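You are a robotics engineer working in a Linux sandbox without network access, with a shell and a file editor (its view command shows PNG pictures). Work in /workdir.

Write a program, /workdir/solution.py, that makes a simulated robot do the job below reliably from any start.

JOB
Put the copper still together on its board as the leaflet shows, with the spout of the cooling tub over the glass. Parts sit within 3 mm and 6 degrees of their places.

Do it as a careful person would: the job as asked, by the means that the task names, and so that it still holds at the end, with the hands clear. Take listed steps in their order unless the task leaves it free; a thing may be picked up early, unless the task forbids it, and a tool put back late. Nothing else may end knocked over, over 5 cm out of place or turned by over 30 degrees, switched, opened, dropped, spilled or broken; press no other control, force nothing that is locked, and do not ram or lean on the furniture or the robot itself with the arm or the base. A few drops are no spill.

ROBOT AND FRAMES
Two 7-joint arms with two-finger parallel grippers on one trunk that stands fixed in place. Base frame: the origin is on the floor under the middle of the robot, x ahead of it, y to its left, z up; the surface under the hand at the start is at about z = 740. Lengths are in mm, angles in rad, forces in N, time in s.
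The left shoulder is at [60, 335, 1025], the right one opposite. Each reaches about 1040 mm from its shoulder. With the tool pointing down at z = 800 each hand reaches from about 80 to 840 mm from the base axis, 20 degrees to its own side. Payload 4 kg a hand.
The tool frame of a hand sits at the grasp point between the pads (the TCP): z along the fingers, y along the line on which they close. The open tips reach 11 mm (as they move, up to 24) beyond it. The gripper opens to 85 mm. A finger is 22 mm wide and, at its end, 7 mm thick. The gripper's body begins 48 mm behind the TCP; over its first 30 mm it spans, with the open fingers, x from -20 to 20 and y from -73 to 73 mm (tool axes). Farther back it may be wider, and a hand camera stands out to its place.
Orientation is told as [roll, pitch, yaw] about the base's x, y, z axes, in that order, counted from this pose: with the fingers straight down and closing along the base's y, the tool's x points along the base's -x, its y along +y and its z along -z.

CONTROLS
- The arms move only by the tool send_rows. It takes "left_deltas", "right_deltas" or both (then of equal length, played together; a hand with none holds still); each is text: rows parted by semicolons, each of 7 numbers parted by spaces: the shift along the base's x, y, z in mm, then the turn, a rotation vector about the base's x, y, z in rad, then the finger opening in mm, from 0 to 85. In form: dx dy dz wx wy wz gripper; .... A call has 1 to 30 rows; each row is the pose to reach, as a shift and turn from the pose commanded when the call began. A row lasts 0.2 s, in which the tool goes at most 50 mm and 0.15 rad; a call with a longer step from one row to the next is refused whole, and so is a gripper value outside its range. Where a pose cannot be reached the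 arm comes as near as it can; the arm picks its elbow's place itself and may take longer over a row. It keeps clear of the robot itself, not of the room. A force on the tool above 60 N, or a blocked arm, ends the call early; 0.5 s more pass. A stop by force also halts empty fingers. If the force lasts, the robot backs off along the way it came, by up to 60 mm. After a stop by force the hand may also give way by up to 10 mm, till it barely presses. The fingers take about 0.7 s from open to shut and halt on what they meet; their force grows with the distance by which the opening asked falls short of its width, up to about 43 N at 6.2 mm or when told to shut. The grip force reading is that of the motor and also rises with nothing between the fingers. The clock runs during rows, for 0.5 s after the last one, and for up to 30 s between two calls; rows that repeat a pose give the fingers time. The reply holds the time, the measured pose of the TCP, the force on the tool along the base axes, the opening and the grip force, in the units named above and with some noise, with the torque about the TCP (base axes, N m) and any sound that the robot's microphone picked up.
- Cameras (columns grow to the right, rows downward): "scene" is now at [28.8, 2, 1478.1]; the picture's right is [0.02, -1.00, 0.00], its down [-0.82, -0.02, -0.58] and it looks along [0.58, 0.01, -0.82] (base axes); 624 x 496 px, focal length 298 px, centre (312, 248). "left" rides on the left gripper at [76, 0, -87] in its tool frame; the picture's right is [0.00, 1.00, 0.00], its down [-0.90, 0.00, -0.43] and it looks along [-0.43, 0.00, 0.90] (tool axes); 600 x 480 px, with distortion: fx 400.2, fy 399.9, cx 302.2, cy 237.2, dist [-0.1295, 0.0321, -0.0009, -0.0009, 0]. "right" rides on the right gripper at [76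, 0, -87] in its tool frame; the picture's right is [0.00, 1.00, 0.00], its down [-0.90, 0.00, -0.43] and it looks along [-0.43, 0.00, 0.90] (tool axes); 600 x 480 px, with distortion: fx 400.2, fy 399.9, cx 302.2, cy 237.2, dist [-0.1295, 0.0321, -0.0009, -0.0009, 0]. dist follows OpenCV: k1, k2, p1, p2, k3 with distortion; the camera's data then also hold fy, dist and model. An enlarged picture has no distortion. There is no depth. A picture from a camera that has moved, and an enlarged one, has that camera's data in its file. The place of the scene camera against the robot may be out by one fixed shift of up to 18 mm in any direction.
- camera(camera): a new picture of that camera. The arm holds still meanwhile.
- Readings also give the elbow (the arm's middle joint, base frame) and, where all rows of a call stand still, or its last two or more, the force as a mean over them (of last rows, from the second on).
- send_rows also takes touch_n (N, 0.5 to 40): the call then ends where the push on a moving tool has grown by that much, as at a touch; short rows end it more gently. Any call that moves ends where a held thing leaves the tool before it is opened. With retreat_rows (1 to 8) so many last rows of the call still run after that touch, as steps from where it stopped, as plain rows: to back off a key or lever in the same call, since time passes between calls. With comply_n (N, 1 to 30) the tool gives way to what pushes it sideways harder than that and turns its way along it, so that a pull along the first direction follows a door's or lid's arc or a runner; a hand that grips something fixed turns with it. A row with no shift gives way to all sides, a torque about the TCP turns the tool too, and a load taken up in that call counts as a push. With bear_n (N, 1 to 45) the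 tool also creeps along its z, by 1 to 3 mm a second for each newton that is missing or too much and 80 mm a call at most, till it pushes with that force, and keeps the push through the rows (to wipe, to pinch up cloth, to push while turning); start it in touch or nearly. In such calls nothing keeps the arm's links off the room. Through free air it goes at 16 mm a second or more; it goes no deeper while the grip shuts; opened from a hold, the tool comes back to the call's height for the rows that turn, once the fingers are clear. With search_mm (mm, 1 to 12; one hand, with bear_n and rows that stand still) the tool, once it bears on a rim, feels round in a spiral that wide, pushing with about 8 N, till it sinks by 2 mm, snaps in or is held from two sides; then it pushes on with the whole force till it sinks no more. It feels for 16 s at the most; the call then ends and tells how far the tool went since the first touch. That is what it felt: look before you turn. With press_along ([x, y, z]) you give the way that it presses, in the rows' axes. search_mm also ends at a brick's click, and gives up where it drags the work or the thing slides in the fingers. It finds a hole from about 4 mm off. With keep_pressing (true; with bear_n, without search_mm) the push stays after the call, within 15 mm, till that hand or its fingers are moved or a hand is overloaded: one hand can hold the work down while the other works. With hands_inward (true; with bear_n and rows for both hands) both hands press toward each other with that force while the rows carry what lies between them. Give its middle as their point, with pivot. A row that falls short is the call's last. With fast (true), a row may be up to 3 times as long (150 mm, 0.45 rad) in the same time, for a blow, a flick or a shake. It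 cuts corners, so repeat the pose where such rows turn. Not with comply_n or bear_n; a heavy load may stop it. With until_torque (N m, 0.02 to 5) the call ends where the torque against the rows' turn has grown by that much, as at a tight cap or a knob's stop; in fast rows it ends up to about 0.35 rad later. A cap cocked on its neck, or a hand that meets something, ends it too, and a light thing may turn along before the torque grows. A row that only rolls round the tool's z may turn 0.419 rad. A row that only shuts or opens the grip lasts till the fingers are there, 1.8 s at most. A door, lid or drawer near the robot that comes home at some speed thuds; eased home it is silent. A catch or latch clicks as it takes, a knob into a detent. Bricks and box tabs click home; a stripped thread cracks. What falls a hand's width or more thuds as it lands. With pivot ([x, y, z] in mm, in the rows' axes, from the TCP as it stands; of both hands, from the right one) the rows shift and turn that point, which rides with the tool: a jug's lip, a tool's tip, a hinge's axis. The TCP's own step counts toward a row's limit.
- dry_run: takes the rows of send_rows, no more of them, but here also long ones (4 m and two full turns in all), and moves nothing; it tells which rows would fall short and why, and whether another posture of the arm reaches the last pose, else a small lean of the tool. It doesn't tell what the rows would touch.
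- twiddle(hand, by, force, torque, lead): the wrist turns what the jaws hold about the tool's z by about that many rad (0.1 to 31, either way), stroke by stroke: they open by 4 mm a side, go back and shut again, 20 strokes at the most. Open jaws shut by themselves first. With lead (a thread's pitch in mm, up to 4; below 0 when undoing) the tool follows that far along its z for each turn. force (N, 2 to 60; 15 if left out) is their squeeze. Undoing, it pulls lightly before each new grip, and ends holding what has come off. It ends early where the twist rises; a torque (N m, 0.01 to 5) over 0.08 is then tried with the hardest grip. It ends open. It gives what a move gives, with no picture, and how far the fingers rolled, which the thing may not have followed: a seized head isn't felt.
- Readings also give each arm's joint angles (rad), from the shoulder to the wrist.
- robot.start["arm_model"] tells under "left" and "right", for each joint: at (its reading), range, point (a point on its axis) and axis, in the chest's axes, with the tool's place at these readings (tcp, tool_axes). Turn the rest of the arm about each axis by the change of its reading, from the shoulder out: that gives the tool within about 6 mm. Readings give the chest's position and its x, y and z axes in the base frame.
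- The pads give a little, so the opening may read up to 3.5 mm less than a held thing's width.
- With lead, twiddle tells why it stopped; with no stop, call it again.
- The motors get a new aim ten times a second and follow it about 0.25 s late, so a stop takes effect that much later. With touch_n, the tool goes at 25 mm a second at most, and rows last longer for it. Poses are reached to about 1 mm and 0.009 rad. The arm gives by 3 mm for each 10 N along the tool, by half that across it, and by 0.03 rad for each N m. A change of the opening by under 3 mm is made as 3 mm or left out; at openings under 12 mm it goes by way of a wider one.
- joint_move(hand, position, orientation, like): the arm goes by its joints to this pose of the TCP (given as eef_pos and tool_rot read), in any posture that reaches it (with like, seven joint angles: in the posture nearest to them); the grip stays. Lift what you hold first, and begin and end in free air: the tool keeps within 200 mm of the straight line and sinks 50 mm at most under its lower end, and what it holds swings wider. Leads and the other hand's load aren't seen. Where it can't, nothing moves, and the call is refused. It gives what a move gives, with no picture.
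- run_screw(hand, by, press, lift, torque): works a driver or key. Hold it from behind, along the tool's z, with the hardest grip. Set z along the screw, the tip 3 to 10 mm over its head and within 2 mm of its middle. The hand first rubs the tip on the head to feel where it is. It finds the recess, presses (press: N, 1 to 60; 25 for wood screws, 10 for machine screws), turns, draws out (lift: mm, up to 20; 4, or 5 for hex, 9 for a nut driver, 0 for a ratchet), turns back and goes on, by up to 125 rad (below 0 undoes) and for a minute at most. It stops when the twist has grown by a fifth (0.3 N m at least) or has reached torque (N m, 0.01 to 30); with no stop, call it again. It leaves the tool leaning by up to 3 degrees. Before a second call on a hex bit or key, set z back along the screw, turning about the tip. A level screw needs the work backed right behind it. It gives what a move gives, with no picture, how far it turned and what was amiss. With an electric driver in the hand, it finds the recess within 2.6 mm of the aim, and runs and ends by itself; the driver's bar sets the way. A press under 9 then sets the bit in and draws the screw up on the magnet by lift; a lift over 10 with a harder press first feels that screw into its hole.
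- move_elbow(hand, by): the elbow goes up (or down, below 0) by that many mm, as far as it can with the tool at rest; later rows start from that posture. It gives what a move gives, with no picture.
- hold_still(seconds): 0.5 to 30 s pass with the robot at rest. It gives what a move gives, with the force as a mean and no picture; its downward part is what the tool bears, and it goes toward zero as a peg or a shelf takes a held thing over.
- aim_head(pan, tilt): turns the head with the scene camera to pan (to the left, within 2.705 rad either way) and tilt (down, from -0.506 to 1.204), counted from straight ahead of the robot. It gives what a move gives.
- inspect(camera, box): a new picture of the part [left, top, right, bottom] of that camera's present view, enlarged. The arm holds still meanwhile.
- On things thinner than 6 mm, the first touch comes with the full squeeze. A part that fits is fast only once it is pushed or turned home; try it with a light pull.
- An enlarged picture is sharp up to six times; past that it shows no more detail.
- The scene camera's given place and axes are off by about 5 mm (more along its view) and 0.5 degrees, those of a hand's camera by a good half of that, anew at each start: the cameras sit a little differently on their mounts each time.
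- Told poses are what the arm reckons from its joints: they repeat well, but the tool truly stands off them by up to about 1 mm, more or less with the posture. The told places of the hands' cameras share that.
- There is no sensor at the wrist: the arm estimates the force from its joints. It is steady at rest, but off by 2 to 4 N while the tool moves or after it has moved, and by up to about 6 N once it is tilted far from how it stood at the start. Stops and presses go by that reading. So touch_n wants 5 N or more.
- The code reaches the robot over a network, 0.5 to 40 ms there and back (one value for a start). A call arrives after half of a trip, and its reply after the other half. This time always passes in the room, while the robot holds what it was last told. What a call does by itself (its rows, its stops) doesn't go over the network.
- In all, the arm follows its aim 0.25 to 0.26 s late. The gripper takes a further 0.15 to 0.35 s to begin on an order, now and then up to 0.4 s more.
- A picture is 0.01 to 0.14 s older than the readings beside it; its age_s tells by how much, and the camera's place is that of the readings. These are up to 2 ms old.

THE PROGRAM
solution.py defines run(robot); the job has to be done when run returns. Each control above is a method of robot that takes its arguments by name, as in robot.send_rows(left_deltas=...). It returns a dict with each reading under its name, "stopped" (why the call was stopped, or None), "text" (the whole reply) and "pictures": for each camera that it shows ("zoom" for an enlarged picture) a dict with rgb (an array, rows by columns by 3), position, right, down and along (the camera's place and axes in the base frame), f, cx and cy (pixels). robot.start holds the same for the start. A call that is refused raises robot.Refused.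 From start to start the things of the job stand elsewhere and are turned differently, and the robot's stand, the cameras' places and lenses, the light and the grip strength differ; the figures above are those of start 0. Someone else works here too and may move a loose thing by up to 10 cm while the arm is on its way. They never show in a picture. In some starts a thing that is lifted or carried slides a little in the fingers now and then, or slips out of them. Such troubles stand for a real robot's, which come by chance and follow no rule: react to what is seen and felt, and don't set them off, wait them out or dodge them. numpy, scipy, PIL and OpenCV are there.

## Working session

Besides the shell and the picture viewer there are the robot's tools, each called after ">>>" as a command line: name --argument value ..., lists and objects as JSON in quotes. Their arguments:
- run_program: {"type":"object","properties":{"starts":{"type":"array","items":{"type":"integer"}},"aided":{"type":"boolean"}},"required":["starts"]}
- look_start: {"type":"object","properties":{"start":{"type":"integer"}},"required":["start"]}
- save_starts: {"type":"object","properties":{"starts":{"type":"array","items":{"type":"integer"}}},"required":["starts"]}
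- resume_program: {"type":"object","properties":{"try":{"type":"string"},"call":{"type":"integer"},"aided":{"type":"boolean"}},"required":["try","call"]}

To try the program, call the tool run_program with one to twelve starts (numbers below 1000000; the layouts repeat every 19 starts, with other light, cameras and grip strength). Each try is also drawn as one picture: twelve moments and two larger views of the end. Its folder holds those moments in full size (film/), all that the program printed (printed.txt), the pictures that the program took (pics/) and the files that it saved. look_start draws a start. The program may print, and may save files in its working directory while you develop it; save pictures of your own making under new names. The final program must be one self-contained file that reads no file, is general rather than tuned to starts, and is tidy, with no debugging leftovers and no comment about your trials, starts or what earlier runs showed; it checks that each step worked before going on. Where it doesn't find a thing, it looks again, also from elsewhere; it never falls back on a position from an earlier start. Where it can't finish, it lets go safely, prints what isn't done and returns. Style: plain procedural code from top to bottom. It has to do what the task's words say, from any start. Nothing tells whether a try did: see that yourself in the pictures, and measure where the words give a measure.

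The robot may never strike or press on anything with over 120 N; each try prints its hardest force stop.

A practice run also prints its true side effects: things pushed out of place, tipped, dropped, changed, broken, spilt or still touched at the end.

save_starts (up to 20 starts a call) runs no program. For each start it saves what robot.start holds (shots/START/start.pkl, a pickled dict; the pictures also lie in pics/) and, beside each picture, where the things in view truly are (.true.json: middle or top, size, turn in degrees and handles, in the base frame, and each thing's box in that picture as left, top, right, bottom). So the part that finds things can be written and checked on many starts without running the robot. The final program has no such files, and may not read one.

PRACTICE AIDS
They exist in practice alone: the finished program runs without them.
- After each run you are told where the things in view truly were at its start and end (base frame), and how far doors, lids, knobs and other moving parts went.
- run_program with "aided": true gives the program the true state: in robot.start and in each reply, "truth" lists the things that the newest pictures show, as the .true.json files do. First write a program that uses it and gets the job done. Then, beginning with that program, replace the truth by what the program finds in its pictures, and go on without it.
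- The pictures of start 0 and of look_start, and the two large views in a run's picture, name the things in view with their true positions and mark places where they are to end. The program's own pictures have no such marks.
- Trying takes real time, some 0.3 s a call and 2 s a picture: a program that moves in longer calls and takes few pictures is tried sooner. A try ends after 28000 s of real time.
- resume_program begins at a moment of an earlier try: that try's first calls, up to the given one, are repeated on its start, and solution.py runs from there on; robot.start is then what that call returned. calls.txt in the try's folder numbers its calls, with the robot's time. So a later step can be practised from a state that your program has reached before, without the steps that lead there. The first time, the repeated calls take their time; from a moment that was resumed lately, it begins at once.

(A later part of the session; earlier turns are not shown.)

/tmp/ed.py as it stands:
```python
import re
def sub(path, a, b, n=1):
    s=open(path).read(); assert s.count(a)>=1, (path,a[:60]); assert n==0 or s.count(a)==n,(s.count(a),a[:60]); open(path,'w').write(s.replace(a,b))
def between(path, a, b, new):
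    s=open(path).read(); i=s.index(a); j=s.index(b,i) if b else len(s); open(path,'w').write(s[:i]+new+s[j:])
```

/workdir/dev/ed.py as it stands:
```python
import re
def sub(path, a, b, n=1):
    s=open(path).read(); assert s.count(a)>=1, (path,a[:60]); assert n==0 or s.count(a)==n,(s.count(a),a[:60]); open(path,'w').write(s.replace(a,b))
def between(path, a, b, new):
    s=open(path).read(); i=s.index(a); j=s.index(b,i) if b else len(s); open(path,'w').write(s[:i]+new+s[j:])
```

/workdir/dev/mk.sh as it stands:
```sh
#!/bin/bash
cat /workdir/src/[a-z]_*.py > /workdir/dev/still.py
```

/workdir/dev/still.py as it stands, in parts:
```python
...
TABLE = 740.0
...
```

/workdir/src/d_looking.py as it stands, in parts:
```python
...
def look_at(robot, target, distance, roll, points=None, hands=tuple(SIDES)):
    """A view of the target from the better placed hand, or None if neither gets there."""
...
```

```bash
cd /workdir; cat src/d_looking.py
```

```text
# ---------------------------------------------------------------- looking

# The leaflet's order. For each part: its place on the board, its turns there in degrees (none for a round part),
# how deep it goes in, and the part that then comes over it.
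SEATS = {
    "burner": ((-95, 0, 18), (), 6, "boiler"),
    "tripod 1": ((-95, 0, 18), (90, 210, 330), 8, "boiler"),
    "tripod 2": ((55, 0, 18), (60, 180, 300), 8, "tub"),
    "boiler": ((-95, 0, 64.5), (), 7, "head"),
    "sieve": ((-95, 0, 134), (), 16.5, "head"),
    "head": ((-95, 0, 140.5), (), 10, "neck"),
    "glass": ((133, 0, 18), (), 5, "tub"),
    "tub": ((55, 0, 64.5), (0,), 7, "coil"),
    "coil": ((55, 0, 76.7), (0,), 69.4, "neck"),
    "neck": ((-20, 0, 168.4), (0,), 12.3, "thermometer"),
    "thermometer": ((-69, 0, 255.8), (0,), 13, None)}
# What to search for, large things first: the step in mm, the turns to try, and the score that counts as found.
SEARCHES = {
    "board": (6, range(0, 360, 5), 0.3), "leaflet": (10, range(-135, -44, 3), 0.2),
    "bottle 1": (6, [0], 0.18), "bottle 2": (6, [0], 0.18),
    "pipe rest": (4, range(0, 360, 6), 0.34), "thermometer rest": (3, range(0, 90, 15), 0.34),
    "tub": (3, [0], 0.35), "boiler": (3, [0], 0.35), "coil": (3, range(0, 360, 90), 0.35), "head": (3, [0], 0.35),
    "neck": (3, range(0, 360, 4), 0.35), "tripod 1": (3, range(0, 120, 10), 0.35),
    "tripod 2": (3, range(0, 120, 10), 0.35), "burner": (2.5, [0], 0.42), "sieve": (2.5, [0], 0.35),
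    "thermometer": (2.5, [0], 0.42), "glass": (2.5, [0], 0.32)}
TALL = ("leaflet", "bottle 1", "bottle 2")
# Parts that may stand in a rest, and how high above the table they are then.
RESTS = {"neck": ("pipe rest", 8.0), "thermometer": ("thermometer rest", 5.2)}
# The turns about its own axis to try for a part that has fallen over and is not round.
TUMBLES = {"tripod": (0, 30, 60, 90), "coil": (0, 90, 180, 270), "neck": (-20, 0, 20, 160, 180, 200)}
EVERY_TURN = range(0, 360, 15)
SEEN, WELL_SEEN = 0.33, 0.42
# How far each camera may sit off its told place, along and about its axes.
MOUNT_SLACKS = {"scene": [12] * 3 + [0.008] * 3, "left": [3, 3, 6] + [0.005] * 3, "right": [3, 3, 6] + [0.005] * 3}
BOARD_SLACK = (6, 6, 6, 0.015, 0.015, 0.015)

lenses = {}
built = []


def seats(name, degrees=None):
    """The poses in which the part belongs on the board."""
    return turned(things["board"] @ frame(SEATS[name][0]), degrees or SEATS[name][1] or EVERY_TURN)


def in_place(name, leeway=1.0):
    distance, angle = min((gap(seat, things[name]) for seat in seats(name)), key=lambda pair: pair[1])
    return distance < 2.7 * leeway and (angle if SEATS[name][1] else tilt(things[name])) < 0.08 * leeway


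def scene_view(robot):
    """The whole table from the head, put together from enlarged pictures."""
    park(robot)
    whole = robot.camera(camera="scene")["pictures"]["scene"]
    centre, size, f = np.array([whole["cx"], whole["cy"]]), np.array(whole["rgb"].shape[1::-1]), 900.0
    low = np.maximum(centre + whole["f"] * np.array([-1.15, -0.62]), 0)
    high = np.minimum(centre + whole["f"] * np.array([1.15, 0.46]), size)
    zoom = f / whole["f"]
    rgb = np.zeros((*((high - low) * zoom).astype(int)[::-1], 3), np.uint8)
    centre = (centre - low) * zoom
    counts = np.ceil((high - low) * zoom / size - 0.15).astype(int)
    xs, ys = (np.linspace(low[k], high[k], counts[k] + 1) for k in (0, 1))
    boxes = [np.clip((x0 - 2, y0 - 2, x1 + 3, y1 + 3), 0, np.tile(size, 2)).astype(int).tolist()
             for x0, x1 in zip(xs, xs[1:]) for y0, y1 in zip(ys, ys[1:])]
    for tile in [whole] + [robot.inspect(camera="scene", box=edges)["pictures"]["zoom"] for edges in boxes]:
        scale = f / tile["f"]
        shift = centre - 0.5 - scale * (np.array([tile["cx"], tile["cy"]]) - 0.5)
        cv2.warpAffine(np.ascontiguousarray(tile["rgb"]), np.c_[scale * np.eye(2), shift], rgb.shape[1::-1], rgb,
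                       cv2.INTER_CUBIC, cv2.BORDER_TRANSPARENT)
    return make_view(dict(whole, rgb=rgb, f=f, cx=centre[0], cy=centre[1]), "scene")


def hand_view(robot, hand, points=None):
    """A picture from the hand, enlarged to these points if any are given."""
    pause(robot)
    lens = lenses[hand]
    size = np.array(lens["rgb"].shape[1::-1])
    middle, half = size / 2, size / 2
    if points is not None:
        local = place(inv(tool(hand) @ lens["mount"] @ mounts[hand]), points)
        ray = np.clip(local[:, :2] / np.maximum(local[:, 2:], 10), -1, 1)
        square = np.sum(ray ** 2, 1, keepdims=True)
        at = lens["f"] * ray * (1 + lens["dist"][0] * square + lens["dist"][1] * square ** 2) + (lens["cx"], lens["cy"])
        low, high = np.clip([at.min(0), at.max(0)], 0, size)
        half = half * np.clip(np.max((high - low + 50) / size), 0.25, 1)
        middle = np.clip((low + high) / 2, half, size - half)
    reply = robot.inspect(camera=hand, box=np.r_[middle - half, middle + half].round().astype(int).tolist())
    width = round(readings[hand + "_gripper_width"])
    view = make_view(reply["pictures"]["zoom"], hand, [(fingers(max(width - 1, 0), width + 2), tool(hand))])
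    if hand not in greys:
        learn_grey([view])
    return view


def viewpoint(hand, target, distance, roll, maps):
    """The cost and the pose of the easiest look at the target, with the wrist's roll near the given one."""
    yaws, leans = np.meshgrid(np.radians(EVERY_TURN), np.linspace(-0.6, 0.6, 7))
    poses = hand_poses((0, 0, 0), np.stack([0 * yaws, leans, yaws], -1).reshape(-1, 3))
    poses[:, :3, 3] = target - place(poses @ lenses[hand]["mount"], distance * unit(np.array([0, -0.12, 1])))
    lift = np.maximum(rises(hand, poses, hand_points(85, 85), maps)[0] + 30, 0)
    poses[:, 2, 3] += lift
    cost = strain(hand, poses) + 6 * (leans.ravel() + 0.2) ** 2 + lift / 20 + 3 * (posture(hand, poses)[4] - roll) ** 2
    return cost.min() + norm(tool(hand)[:2, 3] - target[:2]) / 300, hand, poses[np.argmin(cost)]


def look_at(robot, target, distance, roll, points=None, hands=tuple(SIDES)):
    """A view of the target from the better placed hand, or None if neither gets there."""
    maps = height_maps([30])
    options = [viewpoint(hand, target, distance, roll, maps) for hand in hands]
    for cost, hand, pose in sorted(options, key=lambda option: option[0]):
        if np.isfinite(cost):
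            park(robot, but=hand)
            if cross_to(robot, hand, pose):
                return hand_view(robot, hand, points)
    return None


def track(name, view, reach, degrees=(0,)):
    """Corrects the place and the turn of a thing that is about where it should be; tells whether it was seen."""
    mesh, others = mesh_of(name), bodies(name)
    pose = home_in(mesh, turned(things[name], degrees), shifts_within(reach), [view], others, (2, 2, 0, 0, 0, 0.03))
    if score_in([view], mesh, pose, others) < SEEN:
        return False
    things[name] = pose
    return True


def track_rests(view):
    """Corrects the poses of the rests that this view shows; they are light and easily knocked."""
    for name, _ in RESTS.values():
        if name in things and colour_in(view, MESHES[name], things[name], bodies(name))[1] > 0.5:
            if not track(name, view, 8, (-3, 0, 3)):
                track(name, view, 40, range(-45, 45, 3))


def track_still(view, others):
    """Corrects the pose of the board with all that is built on it, and returns that correction."""
    board = things["board"]
    whole = join(MESHES["board"], *[moved(mesh_of(name), inv(board) @ things[name]) for name in built])
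    others = [*others, *bodies("board", *built)]
    for reach, degrees in ((5, [0]), (105, range(-20, 21, 2))):
        pose = home_in(whole, turned(board, degrees), shifts_within(reach), [view], others, (2, 2, 0, 0, 0, 0.01))
        if score_in([view], whole, pose, others) > 0.27:
            for name in ["board"] + built:
                things[name] = pose @ inv(board) @ things[name]
            return pose @ inv(board)
    raise Trouble("the board is not where it was")


def resting_spots(step, middle, radius, levels=(0, 18, 40, 65, 90, 115, 140, 170, 200, 230, 260)):
    """Spots on the table around a point, and in layers over it where there is something to lie on or in."""
    spots = table_spots(step)
    spots = spots[norm((spots - middle)[:, :2], axis=1) < radius]
    tops = height_maps([20], *TALL, *missing)[0].take(map_cells(spots))
    return np.vstack([spots[tops > TABLE + level - 10] + level * UP for level in levels])


def possible(name, poses):
    """Those of the poses in which the part's middle is over the table and it is not sunk into the board or a rest."""
    ground = height_maps([2], *SEATS, *TALL)[0]
    spots = [place(pose, mesh_of(name)["spots"][:400]) for pose in poses]
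    return [pose for pose, at in zip(poses, spots)
            if on_table(at.mean(0), 15) and np.mean(at[:, 2] > ground.take(map_cells(at)) - 7) > 0.7]


def search_upright(name, view, spots):
    """The pose of a thing that stands upright at one of these spots, or None."""
    step, degrees, least = SEARCHES[name]
    found = search(mesh_of(name), turned(np.eye(4), degrees), spots, step, view, bodies(name))
    if not found or found[0][0] < least:
        return None
    pose = found[0][1]
    rest, height = RESTS.get(name, (None, 0))
    if rest in things and gap(things[rest], pose)[0] < 25:
        pose[:3, 3] = things[rest][:3, 3] + height * UP
    return pose


def search_fallen(name, view, middle, radius):
    """The likeliest poses of a part that may lie in any way around this point."""
    mesh, spins, attitudes = mesh_of(name), TUMBLES.get(kind(name), [0]), []
    step = min(SEARCHES[name][0], mesh["radius"] * radius / 850)
    for lean in np.radians(range(0, 181, 15)):
        count = 40 if name == "neck" else int(24 * np.sin(lean)) + 1
        for own in np.radians(spins):
            pose = lying(mesh, frame(turn=(lean, 0, 0)) @ spin(own))
            attitudes += [spin(yaw) @ pose for yaw in np.linspace(0, TURN, count, endpoint=False)]
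    found = search(mesh, attitudes, resting_spots(step, middle, radius), step, view, bodies(name),
                   loose=True, strict=name == "thermometer")
    found.sort(key=lambda item: -item[0] / (300 + norm((place(item[1], mesh["middle"]) - middle)[:2])))
    return possible(name, [pose for score, pose in found if score > 0.18])


def read_dial(name, views):
    """Turns the thermometer so that its needle and ticks lie where the views show them; tells whether they do."""
    body = [(mesh_of(name), things[name])]
    poses = [things[name] @ spin(angle) for angle in np.radians(range(0, 360, 2))]
    pose = home_in(DIAL, poses, shifts_within(1.8, 0.3), views, body, (1, 1, 0, 0, 0, 0.03), per_mm=4)
    if score_in(views, DIAL, pose, body, 4) < WELL_SEEN:
        return False
    things[name] = pose
    return True


def read_mark(name, views):
    """Turns a part about its own axis so that its mark lies where the views show it; tells whether that was clear."""
    if name == "thermometer":
        return read_dial(name, views)
    if kind(name) not in MARKS:
        return True
    mesh, mark = mesh_of(name), MARKS[kind(name)]
    period = 360 // len(SEATS[name][1])
    degrees = np.arange(0, period, 2)
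    per_mm = 60 / norm(mark["points"][:, :2], axis=1).mean()
    others = [(other, pose) for other, pose in bodies(name) if gap(pose, things[name])[0] < 150 + other["radius"]]
    poses = [things[name] @ spin(angle) for angle in np.radians(degrees)]
    scores = np.array([score_in(views, mark, pose, [(mesh, pose), *others], per_mm) for pose in poses])
    best = np.argmax(scores)
    rival = scores[np.abs((degrees - degrees[best] + period / 2) % period - period / 2) > 24].max()
    if scores[best] > 0.25:
        things[name] = fit(mesh, poses[best], views, (1, 1, 0, 0, 0, 0.02), others, (5, 3))
    return scores[best] > max(2 * rival, 0.3)


def stand_upright(name, views):
    """Takes a part to stand exactly upright on the table, the board, its rest or its seat, if it nearly does."""
    pose = things[name].copy()
    floors = TABLE + np.array([0, 18, RESTS.get(name, (None, 0))[1], SEATS[name][0][2]])
    floor = floors[np.argmin(np.abs(floors - pose[2, 3]))]
    if tilt(pose) > 0.05 or abs(floor - pose[2, 3]) > 3:
        return False
    middle = place(pose, mesh_of(name)["middle"])
    pose = spin(np.arctan2(pose[1, 0], pose[0, 0]))
    pose[:3, 3] = np.r_[(middle - place(pose, mesh_of(name)["middle"]))[:2], floor]
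    things[name] = home_in(mesh_of(name), [pose], shifts_within(2), views, bodies(name), (2, 2, 0, 0, 0, 0.02))
    return True


def examine(robot, name, guesses=()):
    """Measures a part from close by, from more sides unless one is enough; tells whether it is there."""
    mesh, first, views, score = mesh_of(name), things[name], [], 0.0
    turn_known = name == "coil" and name not in missing and in_place(name, 2)  # its mark is faint inside the tub
    for roll in (None, 0, 2.1, -2.1):
        middle = place(things[name], mesh["middle"])
        around = middle + shifts_within(mesh["radius"] + 5, mesh["radius"] + 5, np.vstack([np.eye(3)[:2], 0.5 * UP]))
        near = [hand for hand in SIDES if norm(place(inv(tool(hand)), middle) - (0, 0, 90)) < 65]
        if roll is None:
            view = hand_view(robot, near[0], corners(mesh, things[name])) if near else None
        else:
            view = look_at(robot, middle, 200 + mesh["radius"], roll, around)
        if view is None:
            continue
        views.append(view)
        if name in missing:
            track_rests(view)
        others, slack = bodies(name), (3, 3, 3, 0.05, 0.05, 0.05)
        guesses = [things[name], *guesses]
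        if len(views) == 1:
            shifts, per_mm = shifts_within(4 if roll is None else 20), 1.2
        else:
            shifts, per_mm = shifts_within(18, 2, np.eye(3)), 0.75
            if score < 0.55 and (name in missing or score < SEEN):
                guesses += search_fallen(name, view, middle, 50)[:4]
        poses = [home_in(mesh, [guess], shifts, views, others, slack, per_mm=per_mm) for guess in guesses]
        poses = possible(name, poses) + [home_in(mesh, [first], shifts_within(2), views, others, slack)]
        scores = [score_in(views, mesh, pose, others, strict=True) for pose in poses]
        score, guesses = max(scores), [poses[k] for k in np.argsort(scores)[-2:-5:-1]]
        if score < 0.2 and name not in missing:
            break
        things[name] = poses[np.argmax(scores)]
        if score > SEEN:
            upright, marked = stand_upright(name, views), turn_known or read_mark(name, views)
            if marked and upright and score > WELL_SEEN:
                break
            if name == "thermometer" and name in missing and tilt(things[name]) < 0.5 and not marked:
                score = 0.0  # a round thing that shows no dial is something else
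    least = SEARCHES[name][2] if name in missing else SEEN
    if score < (least if possible(name, [things[name]]) else 0.6):
        lose(name)
        return False
    missing.pop(name, None)
    return True


def wide_views(robot, last):
    """Views to search in: from three sides around a point, from the head, and then from all over the table."""
    for roll in (0, 2.1, -2.1):
        yield look_at(robot, np.r_[last[:2], TABLE + 30], 420, roll), last, 250
    yield scene_view(robot), last, 2000
    for spot in sorted(table_spots(250), key=lambda spot: norm(spot - last)):
        yield look_at(robot, spot, 420, 0), spot, 250


def find(robot, name):
    """Looks for a lost part until it is found: in its seat, standing about, or fallen over."""
    mesh, last, ruled_out = mesh_of(name), missing[name], []
    for view, middle, radius in wide_views(robot, last):
        if view:
            track_rests(view)
        for way in ("standing", "seated", "fallen") if view else ():
            if way == "standing":
                pose = search_upright(name, view, resting_spots(SEARCHES[name][0], middle, radius, (0, 18)))
                guesses = [] if pose is None else [pose]
            elif way == "seated":
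                pose = home_in(mesh, seats(name)[:1], shifts_within(3), [view], bodies(name), (2, 2, 0, 0, 0, 0.03))
                guesses = [pose] if score_in([view], mesh, pose, bodies(name), strict=True) > SEEN else []
            else:
                guesses = search_fallen(name, view, middle, radius)
            guesses = [pose for pose in guesses if all(norm(place(pose, mesh["middle"]) - at) > 15 for at in ruled_out)]
            if guesses:
                things[name] = guesses[0]
                missing[name] = place(guesses[0], mesh["middle"])
                if examine(robot, name, guesses[1:4]):
                    return
                ruled_out.append(place(guesses[0], mesh["middle"]))
                missing[name] = last
    raise Lost("the %s is nowhere to be seen" % name)


def review(robot):
    """The parts that the head should see and does not see where they are thought to be."""
    scene, doubtful = scene_view(robot), []
    track_rests(scene)
    for name in SEATS:
        if name in things and colour_in(scene, mesh_of(name), things[name], bodies(name))[1] > 0.4:
            mesh, others = mesh_of(name), bodies(name)
            pose = home_in(mesh, [things[name]], shifts_within(5), [scene], others, (2, 2, 1, 0, 0, 0.02))
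            if score_in([scene], mesh, pose, others) < SEEN:
                doubtful.append(name)
    return doubtful


def sight_board(view, reach):
    """The pose that the board seems to have through a camera whose mount is not yet known, or None."""
    board, others = MESHES["board"], bodies("board")
    shifts = np.vstack([shifts_within(reach, 1.8) + depth * eye(view)[:3, 2] for depth in range(-15, 16, 5)])
    guesses = turned(things["board"], (-3, -1.5, 0, 1.5, 3))
    pose = home_in(board, guesses, shifts, [view], others, BOARD_SLACK, per_mm=0.8)
    return pose if score_in([view], board, pose, others) > SEEN else None


def reconcile(sightings):
    """Sets the cameras' mounts and the board's pose so that they agree with each (view, board's pose in it)."""
    board, first, matches = MESHES["board"], things["board"], []
    for view, pose in sightings:
        pose = fit(board, pose, [view], BOARD_SLACK, bodies("board"), (5, 3, 3))
        points = outline(board, pose, view, count=80)[0]
        matches.append((view, points, pixels(view, place(inv(eye(view)) @ pose, points))))
    slacks = np.array([*MOUNT_SLACKS.values(), (30, 30, 0, 0, 0, 0.1)])

    def misses(amounts):
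        *changes, shift = [frame(row[:3], row[3:]) for row in amounts.reshape(-1, 6) * slacks]
        mounts.update(zip(MOUNT_SLACKS, changes))
        things["board"] = first @ shift
        return np.concatenate([amounts] + [np.ravel(pixels(view, place(inv(eye(view)) @ first @ shift, points)) - at)
                                           for view, points, at in matches])

    misses(least_squares(misses, np.zeros(slacks.size), loss="soft_l1", f_scale=2).x)


def calibrate(robot, scene):
    """Corrects all three cameras' mounts from pictures of the board taken with the hands turned several ways."""
    sightings, before = [(scene, things["board"])], eye(scene)
    for hand, side in SIDES.items():
        for roll, along in zip(side * np.array([-2.1, -0.7, 0.7, 2.1]), (90, -90, 90, -90)):
            view = look_at(robot, place(things["board"], (along, 0, 18)), 260, roll, hands=[hand])
            pose = view and sight_board(view, 25 if sightings[1:] else 45)
            if pose is not None:
                sightings.append((view, pose))
                things["board"] = frame((*pose[:2, 3], TABLE), (0, 0, np.arctan2(pose[1, 0], pose[0, 0])))
        if sightings[-1][0]["camera"] == hand:
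            learn_grey([view for view, _ in sightings if view["camera"] == hand])
    if not sightings[1:]:
        raise Trouble("the hands do not see the board")
    for _ in range(3):
        reconcile(sightings)
        sightings = [(view, things["board"]) for view, _ in sightings]
    for name, pose in things.items():
        if name != "board":
            lens, middle = eye(scene)[:3, 3], place(pose, mesh_of(name)["middle"])
            ray = place(eye(scene) @ inv(before), middle) - lens
            things[name] = frame(lens + ray * (middle[2] - lens[2]) / ray[2] - middle) @ pose
    for name in things:
        if name not in ("board", *TALL):
            track(name, scene, 5)


def survey(robot):
    """Finds the table and all things on it."""
    table.update(pose=frame((600, 0, TABLE)), half=np.array([600, 1200]))
    for hand in SIDES:
        rise(robot, hand, max(rest_pose(hand)[2, 3] - tool(hand)[2, 3], 0), 38)
    for pan, down in ((0.0, 0.98), (0.15, 0.9), (-0.15, 1.05)):
        readings.update(robot.aim_head(pan=pan, tilt=down))
        scene = scene_view(robot)
        learn_grey([scene])
        learn_table(scene)
        for name in [name for name in SEARCHES if name not in things]:
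            pose = search_upright(name, scene, table_spots(SEARCHES[name][0]))
            if pose is not None:
                things[name] = pose
        if len(things) == len(SEARCHES):
            break
    if "board" not in things:
        raise Trouble("the board is nowhere to be seen")
    missing.update({name: things["board"][:3, 3] for name in SEATS if name not in things})
    calibrate(robot, scene)
    learn_table(scene)
```

```bash
cd /workdir; cat src/e_steps.py
```

```text
# ---------------------------------------------------------------- taking and placing

# The ways to hold each part, the best first: the width between the pads, the point between them, their slope,
# and the turns in degrees about the part's axis that lead to such grips from one that closes along x.
ACROSS = range(0, 180, 15)
GRIPS = {
    "burner": [(45.5, (0, 0, 17), 0, ACROSS)],
    "tripod": [(8.1, (45.2, 0, 47), 0, (45, 60, 75, 165, 180, 195, 285, 300, 315)),
               (9.5, (44.5, 0, 53), 0, (60, 180, 300)), (8.8, (0, 52, 22), 0, (30, 150, 270))],
    "boiler": [(58, (0, 0, 78.5), 0, ACROSS), (58, (0, 0, 83), 0, ACROSS)],
    "sieve": [(13, (0, 0, 30), 0, ACROSS), (3.6, (17, 0, 1.8), 1.57, EVERY_TURN)],
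    "head": [(24, (0, 0, 69), 0, ACROSS)],
    "glass": [(39, (0, 0, 33), 0, ACROSS)],
    "tub": [(5.2, (45.7, 0, 70), 0.05, EVERY_TURN), (7, (45.5, 0, 81), 0.05, EVERY_TURN)],
    "coil": [(24, (0, 0, 95), 0, ACROSS)],
    "neck": [(11.5, (0, 0, 70.5), 0, (90,)), (15.8, (-49, 0, 92), 0, (0,)), (11.5, (0, 0, 70.5), -1.41, (0,)),
             (11.5, (75, 0, 30), 0, (0,)), (15.8, (-49, 0, 96), 0, (0,))],
    "thermometer": [(30, (0, 0, 23), 0, ACROSS)]}
GAPE = 12  # how much wider than a part the fingers are on their way to it

placings = dict.fromkeys(SEATS, 0)


def pinches(name, awkward, chance):
    """Each (width, frames between the pads that close along x, cost) in which the part may be gripped.

    A part that lies awkwardly may also be gripped across any two opposite faces.
    """
    found = [(width, [spin(angle) @ frame(point, (0, slope, 0)) for angle in np.radians(degrees)], 3 * min(rank, 2))
             for rank, (width, point, slope, degrees) in enumerate(GRIPS[kind(name)])]
    mesh, others = mesh_of(name), {}
    spots, normals = mesh["spots"], mesh["normals"][mesh["spot_quads"]]
    for k in chance.permutation(np.flatnonzero(np.abs(normals @ things[name][2, :3]) < 0.6))[:120 * awkward]:
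        depth, aside = (spots[k] - spots) @ normals[k], norm(np.cross(spots[k] - spots, normals[k]), axis=1)
        behind = depth[(normals @ normals[k] < -0.97) & (aside < 3) & (depth > 3) & (depth < 77)]
        if len(behind):
            width, turn = chance.choice(behind), Rotation.align_vectors(normals[k], (1, 0, 0))[0].as_rotvec()
            others.setdefault(2 * round(width / 2), []).append(frame(spots[k] - width / 2 * normals[k], turn))
    return found + [(width, frames, 9) for width, frames in others.items()]


def grips(name, awkward, width, frames):
    """The hand's poses in the part's frame for these pinches, coming from about above as it lies, and their costs."""
    sides, slants, overlaps, offsets = np.reshape(np.meshgrid(
        (90, -90), range(-180, 180, 10), (2, 5, 8, 12, 17), (-7, 0, 7) if awkward else 0), (4, -1))
    fan = hand_poses((0, 0, 0), np.radians(np.c_[0 * sides, slants, sides]))
    fan[:, :3, 3] = (overlaps - tip(width))[:, None] * fan[:, :3, 2] + offsets[:, None] * fan[:, :3, 0]
    holds = np.array(frames)[:, None] @ fan
    lean, skew = tilt(things[name] @ holds, -UP), (things[name] @ holds)[..., 2, 1]
    keep = (lean < 1.25) & (np.abs(skew) < 0.6)
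    return holds[keep], (6 / overlaps + np.abs(offsets) / 5 + 4 * lean ** 2 + 8 * skew ** 2)[keep]


def crowding(hand, poses, points, maps):
    """A cost that grows as the hand, here or on its way out, comes near to things, and is infinite at a touch."""
    near = np.maximum(rises(hand, poses, points, maps), rises(hand, backed(poses, 50), points, maps))
    near = near > -np.array([[1], [2.5], [2.5], [2.5]])
    return np.where(near[0], np.inf, 4 * near[1] + 1.5 * near[2] + 0.5 * near[3])


def ways_to_hold(name, maps, awkward, chance):
    """Each (hand, width, poses of that hand in the part's frame, costs) in which the part can be taken."""
    mesh, ways = mesh_of(name), []
    body = np.vstack([mesh["spots"][:1500], mesh["points"]])
    for width, frames, price in pinches(name, awkward, chance):
        every, prices = grips(name, awkward, width, frames)
        points = hand_points(width, min(width + GAPE, 85))
        for hand in SIDES:
            poses = things[name] @ every
            costs = price + prices + 0.5 * parked(hand) + strain(hand, poses) + strain(hand, backed(poses, 70))
            some = np.flatnonzero(np.isfinite(costs))
            some = some[rises(hand, poses[some], points[::15], maps[:1])[0] < -1]
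            some = some[[not fouls(place(inv(hold), body), width) for hold in every[some]]]
            costs = costs[some] + crowding(hand, poses[some], points, maps)
            if np.isfinite(costs).any():
                ways.append((hand, width, every[some][np.isfinite(costs)], costs[np.isfinite(costs)]))
    return sorted(ways, key=lambda way: way[3].min())[:12]


def ways_to_lie(name, pose):
    """Attitudes in which to let go of a part on the table, their costs, and whether it then stands upright.

    The best is that it comes to rest upright, or if it cannot stand, with the right side up for its way to the still.
    """
    mesh = mesh_of(name)
    hinge = np.cross(next((-hold[2, :3] for _, hold in held.values()), pose[2, :3]), UP)
    hinge = np.eye(3)[0] if name == "neck" or norm(hinge) < 0.2 else unit(hinge)
    best = {"neck": -90 * np.sign(things["board"][0, 1]), "thermometer": 50}.get(name, 0)
    leans = np.arange(-180, 181, 5)
    attitudes = [lying(mesh, frame(turn=lean * hinge)) for lean in np.radians(leans)]
    heights = np.array([place(attitude, mesh["spots"].mean(0))[2] for attitude in attitudes])
    ends = np.arange(len(leans))
    for _ in leans:
        nearby = np.clip(ends + np.arange(-2, 3)[:, None], 0, len(leans) - 1)
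        ends = nearby[np.argmin(heights[nearby], 0), np.arange(len(leans))]
    misses = np.abs(leans[ends] - best)
    worst = np.maximum.reduce([np.roll(misses, shift) for shift in range(-2, 3)])
    costs = worst / 5 + (heights - heights[ends]) / 4
    return [(attitudes[k], costs[k], leans[ends[k]] == 0)
            for k in np.argsort(costs) if leans[k] > -100 and (ends[k] == k or leans[k] % 20 == 0)]


def retaking(name, goals, maps):
    """The cost of reaching for a part that lies so, with the hand slanting in from the part's top."""
    spots = (goals @ frame(GRIPS[kind(name)][-1][1]))[:, :3, 3] * (1 - UP) + (TABLE + 50) * UP
    yaws = np.arctan2(goals[:, 1, 2], goals[:, 0, 2])
    poses = hand_poses(spots, np.outer(yaws, UP) + (0, 0.95, 0))
    costs = [strain(hand, poses) + crowding(hand, poses, hand_points(60, 60), maps) for hand in SIDES]
    return np.minimum(np.min(costs, 0), 10)


def places_on_table(name, pose, maps):
    """For each attitude, poses in which to set a part down so that it is then easier to take, and their costs."""
    mesh, spots = mesh_of(name), table_spots(60)
    free = height_maps([mesh["radius"] + 25], name)[0].take(map_cells(spots)) < TABLE + 3
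    spots = spots[free & on_table(spots, 100)]
    far = norm(spots - things["board"][:3, 3], axis=1) / 100 + norm(spots - pose[:3, 3], axis=1) / 200
    near = np.argsort(far)[:10]
    stands = np.reshape([turned(frame(spot), range(0, 360, 30)) for spot in spots[near]], (-1, 4, 4))
    for attitude, cost, upright in ways_to_lie(name, pose):
        goals = stands @ attitude
        costs = cost + np.repeat(far[near], 12) + (0 if upright else retaking(name, goals, maps))
        new = [np.greater(gap(goal, pose), (60, 0.7)).any() for goal in goals]
        if any(new):
            yield goals[new], costs[new]


def destinations(name, pose, maps, set_aside):
    """Where the part may go, the best first: equally tilted poses, their costs and depth, the hand's steepest lean."""
    if not set_aside:
        depth = SEATS[name][2]
        yield seats(name), np.zeros(1), depth, 1.5 if name in RESTS else 0.55
        if name == "thermometer":
            yield seats(name, EVERY_TURN), np.zeros(1), depth, 1.5
    for goals, costs in places_on_table(name, pose, maps):
        yield goals, costs, 0, 1.45


def plan(name, doubt, set_aside=False):
    """Hand, width, grip, goal and depth of the easiest next move of the part; with doubt, of another easy one."""
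    pose = next((tool(hand) @ hold for hand, (_, hold) in held.items()), things.get(name))
    maps, chance = height_maps((2, 6, 12, 20), name), np.random.default_rng(doubt)
    if held:
        ways = [(hand, openings[hand], inv(hold)[None], np.zeros(1)) for hand, (_, hold) in held.items()]
    else:
        ways = ways_to_hold(name, maps, doubt > 0 or tilt(pose) > 0.1, chance)
    lowest, move = np.inf, None
    for goals, goal_costs, depth, steepest in destinations(name, pose, maps, set_aside):
        goal_costs = goal_costs + doubt * chance.random(len(goals))
        for hand, width, holds, costs in ways:
            points, placing = hand_points(width, width + 10), goals[0] @ holds
            lean, bottom = tilt(placing, -UP), (placing[:, 2, :3] @ points[::3].T).min(1) + placing[:, 2, 3]
            costs = costs + 5 * lean ** 2 + doubt * chance.random(len(costs))
            costs[(lean > steepest) | (bottom < TABLE + (1 if held else 3))] = np.inf
            some = np.argsort(costs)[:min(np.sum(costs + goal_costs.min() < lowest), 30000 // len(goals))]
            holds, placing = holds[some], goals[:, None] @ holds[some]
            cost = (costs[some] + goal_costs[:, None] + strain(hand, placing)
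                    + np.maximum(strain(hand, raised(placing, depth + 30)), strain(hand, backed(placing, 55)))
                    + 0.15 * np.abs(posture(hand, placing)[4] - posture(hand, pose @ holds)[4]))
            order = np.argsort(cost, None)
            for first in range(0, len(order), 200):
                i, k = np.unravel_index(order[first:first + 200], cost.shape)
                if cost[i[0], k[0]] >= lowest:
                    break
                total = cost[i, k] + crowding(hand, placing[i, k], points, maps)
                if total.min() < lowest:
                    j = np.argmin(total)
                    lowest, move = total[j], (hand, width, holds[k[j]], goals[i[j]], depth)
        if move and depth:
            break
    if not move:
        raise Trouble("there is no way to move the %s" % name)
    return move


def look_in_hand(robot, hand):
    """Corrects how the held part sits in the fingers: it may have stayed put, slid, or swung about the pads."""
    name, hold = held[hand]
    mesh, pose, others = mesh_of(name), tool(hand) @ hold, bodies()
    views = [hand_view(robot, hand, corners(mesh, pose))]
    shifts, pads = shifts_within(10, 1.2, tool(hand)[:3, ::2].T), tool(hand) @ frame((0, 0, tip(openings[hand]) - 8))
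    firm = home_in(mesh, [pose], shifts_within(0), views, others, (0.3, 0.7, 0.15, 0.01, 0.002, 0.015), tool(hand))
    slid = home_in(mesh, [pose], shifts, views, others, (1, 0.7, 3, 0.02, 0.03, 0.03), tool(hand))
    options = [(1.12 * score_in(views, mesh, firm, others), firm), (score_in(views, mesh, slid, others), slid)]
    for swing in sorted(range(-84, 85, 12), key=abs):
        guesses = [pads @ frame(turn=(0, angle, 0)) @ inv(pads) @ pose for angle in np.radians(swing + np.r_[-6:7:3])]
        swung = home_in(mesh, guesses, shifts, views, others, (2, 1.5, 4, 0.06, 0.06, 0.06), pads)
        options.append((0.85 * score_in(views, mesh, swung, others), swung))
        score, best = max(options, key=lambda option: option[0])
        if score > WELL_SEEN:
            break
    if score < 0.28:
        raise Trouble("the %s is not seen in the fingers" % name)
    held[hand] = name, inv(tool(hand)) @ best
    if np.greater(gap(held[hand][1], hold), (15, 0.15)).any():
        raise Trouble("the %s has turned in the fingers" % name)


def draw_out(robot, hand):
    """Slides a part that has just been gripped out from under whatever hangs over it."""
    name, hold = held[hand]
    points = corners(mesh_of(name), tool(hand) @ hold)
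    roofs = np.vstack([place(pose, mesh["spots"][mesh["normals"][mesh["spot_quads"]] @ pose[2, :3] < -0.4])
                       for mesh, pose in bodies()])
    roofs = KDTree(roofs[roofs[:, 2] > points[:, 2].min() + 15, :2])
    for shift in sorted(shifts_within(60, 5), key=norm):
        if roofs.query((points + shift)[:, :2], distance_upper_bound=5)[0].min() > 2.5:
            if shift.any():
                follow(robot, hand, frame(shift + 4 * unit(shift) + UP) @ aims[hand], 4, touch_n=12)
            return


def take(robot, name, hand, width, grip):
    mesh, planned = mesh_of(name), things[name]
    clear = tip(width) + 25 - corners(mesh, inv(grip))[:, 2].min()
    park(robot, but=hand)
    openings[hand] = min(width + GAPE, 85)
    travel(robot, hand, backed(planned @ grip, clear))
    for back, reach in ((clear, 12), (0, 4)):
        if not track(name, hand_view(robot, hand, corners(mesh, things[name])), reach):
            lose(name)
            raise Trouble("the %s is not where it was" % name)
        if np.greater(gap(things[name], planned), (8, 0.15)).any():
            raise Trouble("the %s has been moved" % name)
        follow(robot, hand, backed(things[name] @ grip, back), 10)
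        if back:
            follow(robot, hand, things[name] @ grip, 5, touch_n=8)
            if gap(tool(hand), things[name] @ grip)[0] > 3:
                raise Trouble("the fingers met something on their way to the %s" % name)
    pause(robot)
    hold = inv(tool(hand)) @ things[name]
    set_fingers(robot, hand, 0)
    if abs(readings[hand + "_gripper_width"] - width) > 3.5:
        set_fingers(robot, hand, min(width + GAPE, 85))
        raise Trouble("the fingers missed the %s" % name)
    openings[hand], held[hand] = width, (name, hold)
    del things[name]
    draw_out(robot, hand)
    rise(robot, hand, 20, 5)
    look_in_hand(robot, hand)


def let_go(robot, hand, by):
    name, hold = held.pop(hand)
    things[name] = tool(hand) @ hold
    set_fingers(robot, hand, min(openings[hand] + by, 85))
    follow(robot, hand, backed(aims[hand], 55), 10)


def set_down(robot, name, hand, goal):
    """Sets the held part down on the table, to be taken anew."""
    travel(robot, hand, raised(goal, 50) @ inv(held[hand][1]))
    follow(robot, hand, raised(aims[hand], -80), 4, touch_n=7)
    let_go(robot, hand, 24)
    lose(name)


def put_in(robot, name, hand, goal, depth):
    """Puts the held part into its seat."""
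    travel(robot, hand, raised(goal, depth + 20) @ inv(held[hand][1]))
    look_in_hand(robot, hand)
    change = track_still(hand_view(robot, hand), [(mesh_of(name), tool(hand) @ held[hand][1])])
    if gap(change @ goal, goal)[0] > 8:
        raise Trouble("the board has been moved")
    seated = change @ goal @ inv(held[hand][1])
    follow(robot, hand, raised(seated, depth + 12), 8)
    follow(robot, hand, raised(seated, depth + 4), 8)
    pause(robot)
    follow(robot, hand, raised(seated, -1.5), 2 if depth < 20 else 4, touch_n=15)
    if tool(hand)[2, 3] > seated[2, 3] + 2.5:
        send(robot, hand, np.array([aims[hand]] * 2), bear_n=14, search_mm=3, press_along=[0, 0, -1])
        aims[hand] = tool(hand)
    if abs(tool(hand)[2, 3] - seated[2, 3]) > 3.5:
        follow(robot, hand, raised(seated, depth + 20), 5)
        raise Trouble("the %s did not go in" % name)
    pause(robot)
    let_go(robot, hand, 10)


def back_off(robot):
    """Gets the empty hands clear after a step that went wrong."""
    for hand in SIDES:
        if hand not in held and not parked(hand):
            set_fingers(robot, hand, openings[hand])
            follow(robot, hand, backed(aims[hand], 40), 8, touch_n=15)


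def take_stock(robot):
    """Takes back what is known of the parts that are no longer seen in their places."""
    for name in review(robot):
        if name not in built:
            lose(name)
        elif SEATS[name][3] not in built:
            built.remove(name)


def advance(robot, name, doubt, set_aside):
    """One move of a part toward its seat, or the look that finds it sitting there."""
    if not held:
        if name not in missing:
            examine(robot, name)
        for lost in list(missing):
            find(robot, lost)
        if in_place(name, 1 + max(placings[name] - 1, 0) / 4):
            built.append(name)
            return
        if SEATS[name][3] in built:
            raise Trouble("the %s is under the %s" % (name, SEATS[name][3]))
        take(robot, name, *plan(name, doubt)[:3])
    hand, _, _, goal, depth = plan(name, doubt, set_aside)
    if depth:
        put_in(robot, name, hand, goal, depth)
        placings[name] += 1
    else:
        set_down(robot, name, hand, goal)


def assemble(robot):
    ends = [seats(name)[0] for name in ("tripod 1", "tripod 2")]
    if "tripod 1" in things and "tripod 2" in things:
        things["tripod 1"], things["tripod 2"] = sorted(
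            (things["tripod 1"], things["tripod 2"]), key=lambda pose: gap(pose, ends[0])[0] - gap(pose, ends[1])[0])
    turns, mishap, tries_in_hand = dict.fromkeys(SEATS, 0), None, 0
    while len(built) < len(SEATS):
        try:
            tries_in_hand = tries_in_hand + 1 if held else 0
            name = next(name for name in SEATS if name not in built)
            turns[name] += 1
            if turns[name] > 24:
                return
            if mishap:
                back_off(robot)
            if isinstance(mishap, Dropped):
                take_stock(robot)
            else:
                advance(robot, name, min(max(turns[name] - 3, 0), 12), tries_in_hand > 2)
                if len(built) == len(SEATS):
                    take_stock(robot)
            mishap = None
        except (Trouble, robot.Refused) as trouble:
            print("Trying again:", trouble)
            turns[name] += 8 * isinstance(trouble, Lost)
            mishap = trouble


def clear_hands(robot):
    """Sets down what is still held and takes the hands away."""
    for doubt in range(5):
        try:
            for hand, (name, _) in list(held.items()):
                if doubt < 3:
                    set_down(robot, name, hand, plan(name, doubt, set_aside=True)[3])
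                else:
                    follow(robot, hand, raised(aims[hand], TABLE - aims[hand][2, 3]), 5, touch_n=7)
                    let_go(robot, hand, 24)
            if doubt or len(built) < len(SEATS):
                back_off(robot)
            park(robot)
            return
        except (Trouble, robot.Refused) as trouble:
            print("Trying again:", trouble)
    print("The hands could not be taken away.")


def run(robot):
    readings.update(robot.start)
    for hand in SIDES:
        picture = robot.start["pictures"][hand]
        aims[hand], lenses[hand] = tool(hand), dict(picture, mount=inv(tool(hand)) @ told_pose(picture))
    for _ in range(3):
        try:
            survey(robot)
        except (Trouble, robot.Refused) as trouble:
            print("Trying again:", trouble)
        else:
            assemble(robot)
            break
    clear_hands(robot)
    undone = [name for name in SEATS if name not in built or not in_place(name, 1.15)]
    print("Not in place: " + ", ".join(undone) if undone else "The still is put together.")
```

```bash
cd /workdir; export OMP_NUM_THREADS=1; python - <<'E'
import sys; sys.path.insert(0,'dev')
from ed import *
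sub('src/d_looking.py','''        yield look_at(robot, np.r_[last[:2], TABLE + 30], 420, roll), last, 250
''','''        view = look_at(robot, np.r_[last[:2], TABLE + 30], 420, roll)
        yield view, last, 130
        yield view, last, 250
''')
E
dev/mk.sh; python dev/lint.py; cat solution.py; cat dev/mode_off.py; cat dev/mode.json; cp dev/mode_off.py dev/mode.py
```

```text
unused top ['run']
1757 lines; longest 120
import sys; sys.path.insert(0,'/workdir/dev')
def run(robot):
    import wrap; wrap.main(robot)
"""practice only: makes parts fall"""
import json,numpy as np
def install(W,around):
    S=W.S; cfg=json.load(open('/workdir/dev/mode.json')); st={}
    if cfg.get('only') and W.SHOTS[0] is None and False: return
    f0=S.send
    def send(robot,hand,rows,**o):
        if not st:
            rng=st['rng']=np.random.default_rng(int(abs(sum(robot.start['left_eef_pos']))*10)+cfg.get('seed',0))
            names=cfg.get('parts') or list(S.SEATS)
            st['todo']=set(rng.choice(names,min(cfg['count'],len(names)),replace=False)); W.log('DROPS',*st['todo'])
        if hand in S.held and S.held[hand][0] in st['todo'] and len(rows)>5 and not o:
            rng=st['rng']; name=S.held[hand][0]; st['todo'].discard(name)
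            k=int(rng.integers(1,max(2,len(rows)*cfg.get('far',1))))
            rows=rows[:k+3]
            if cfg.get('tilt'):
                a=rng.uniform(0,2*np.pi); P=S.raised(S.aims[hand],50); P=S.frame(P[:3,3])@S.frame(turn=cfg['tilt']*np.array([np.cos(a),np.sin(a),0]))@S.frame(-P[:3,3])@P
                S.rise(robot,hand,50); S.follow(robot,hand,P,30); rows=np.array([S.aims[hand]]*4); k=0
            t=S.rows_text(S.aims[hand],rows,0).split(';')
            t=[x if j<k-1 else ' '.join(x.split()[:6]+[str(min(85,S.openings[hand]+30))]) for j,x in enumerate(t)]
            rep=dict(robot.send_rows(**{hand+'_deltas':';'.join(t)})); rep['stopped']='left the tool'
            W.log('#%d DROP'%W.NP[0],name,W.r(rep[hand+'_eef_pos'],0))
            S.take_in(rep)
        return f0(robot,hand,rows,**o)
    S.send=send
{"count":1,"far":0.8,"parts":["thermometer"],"seed":1}
```

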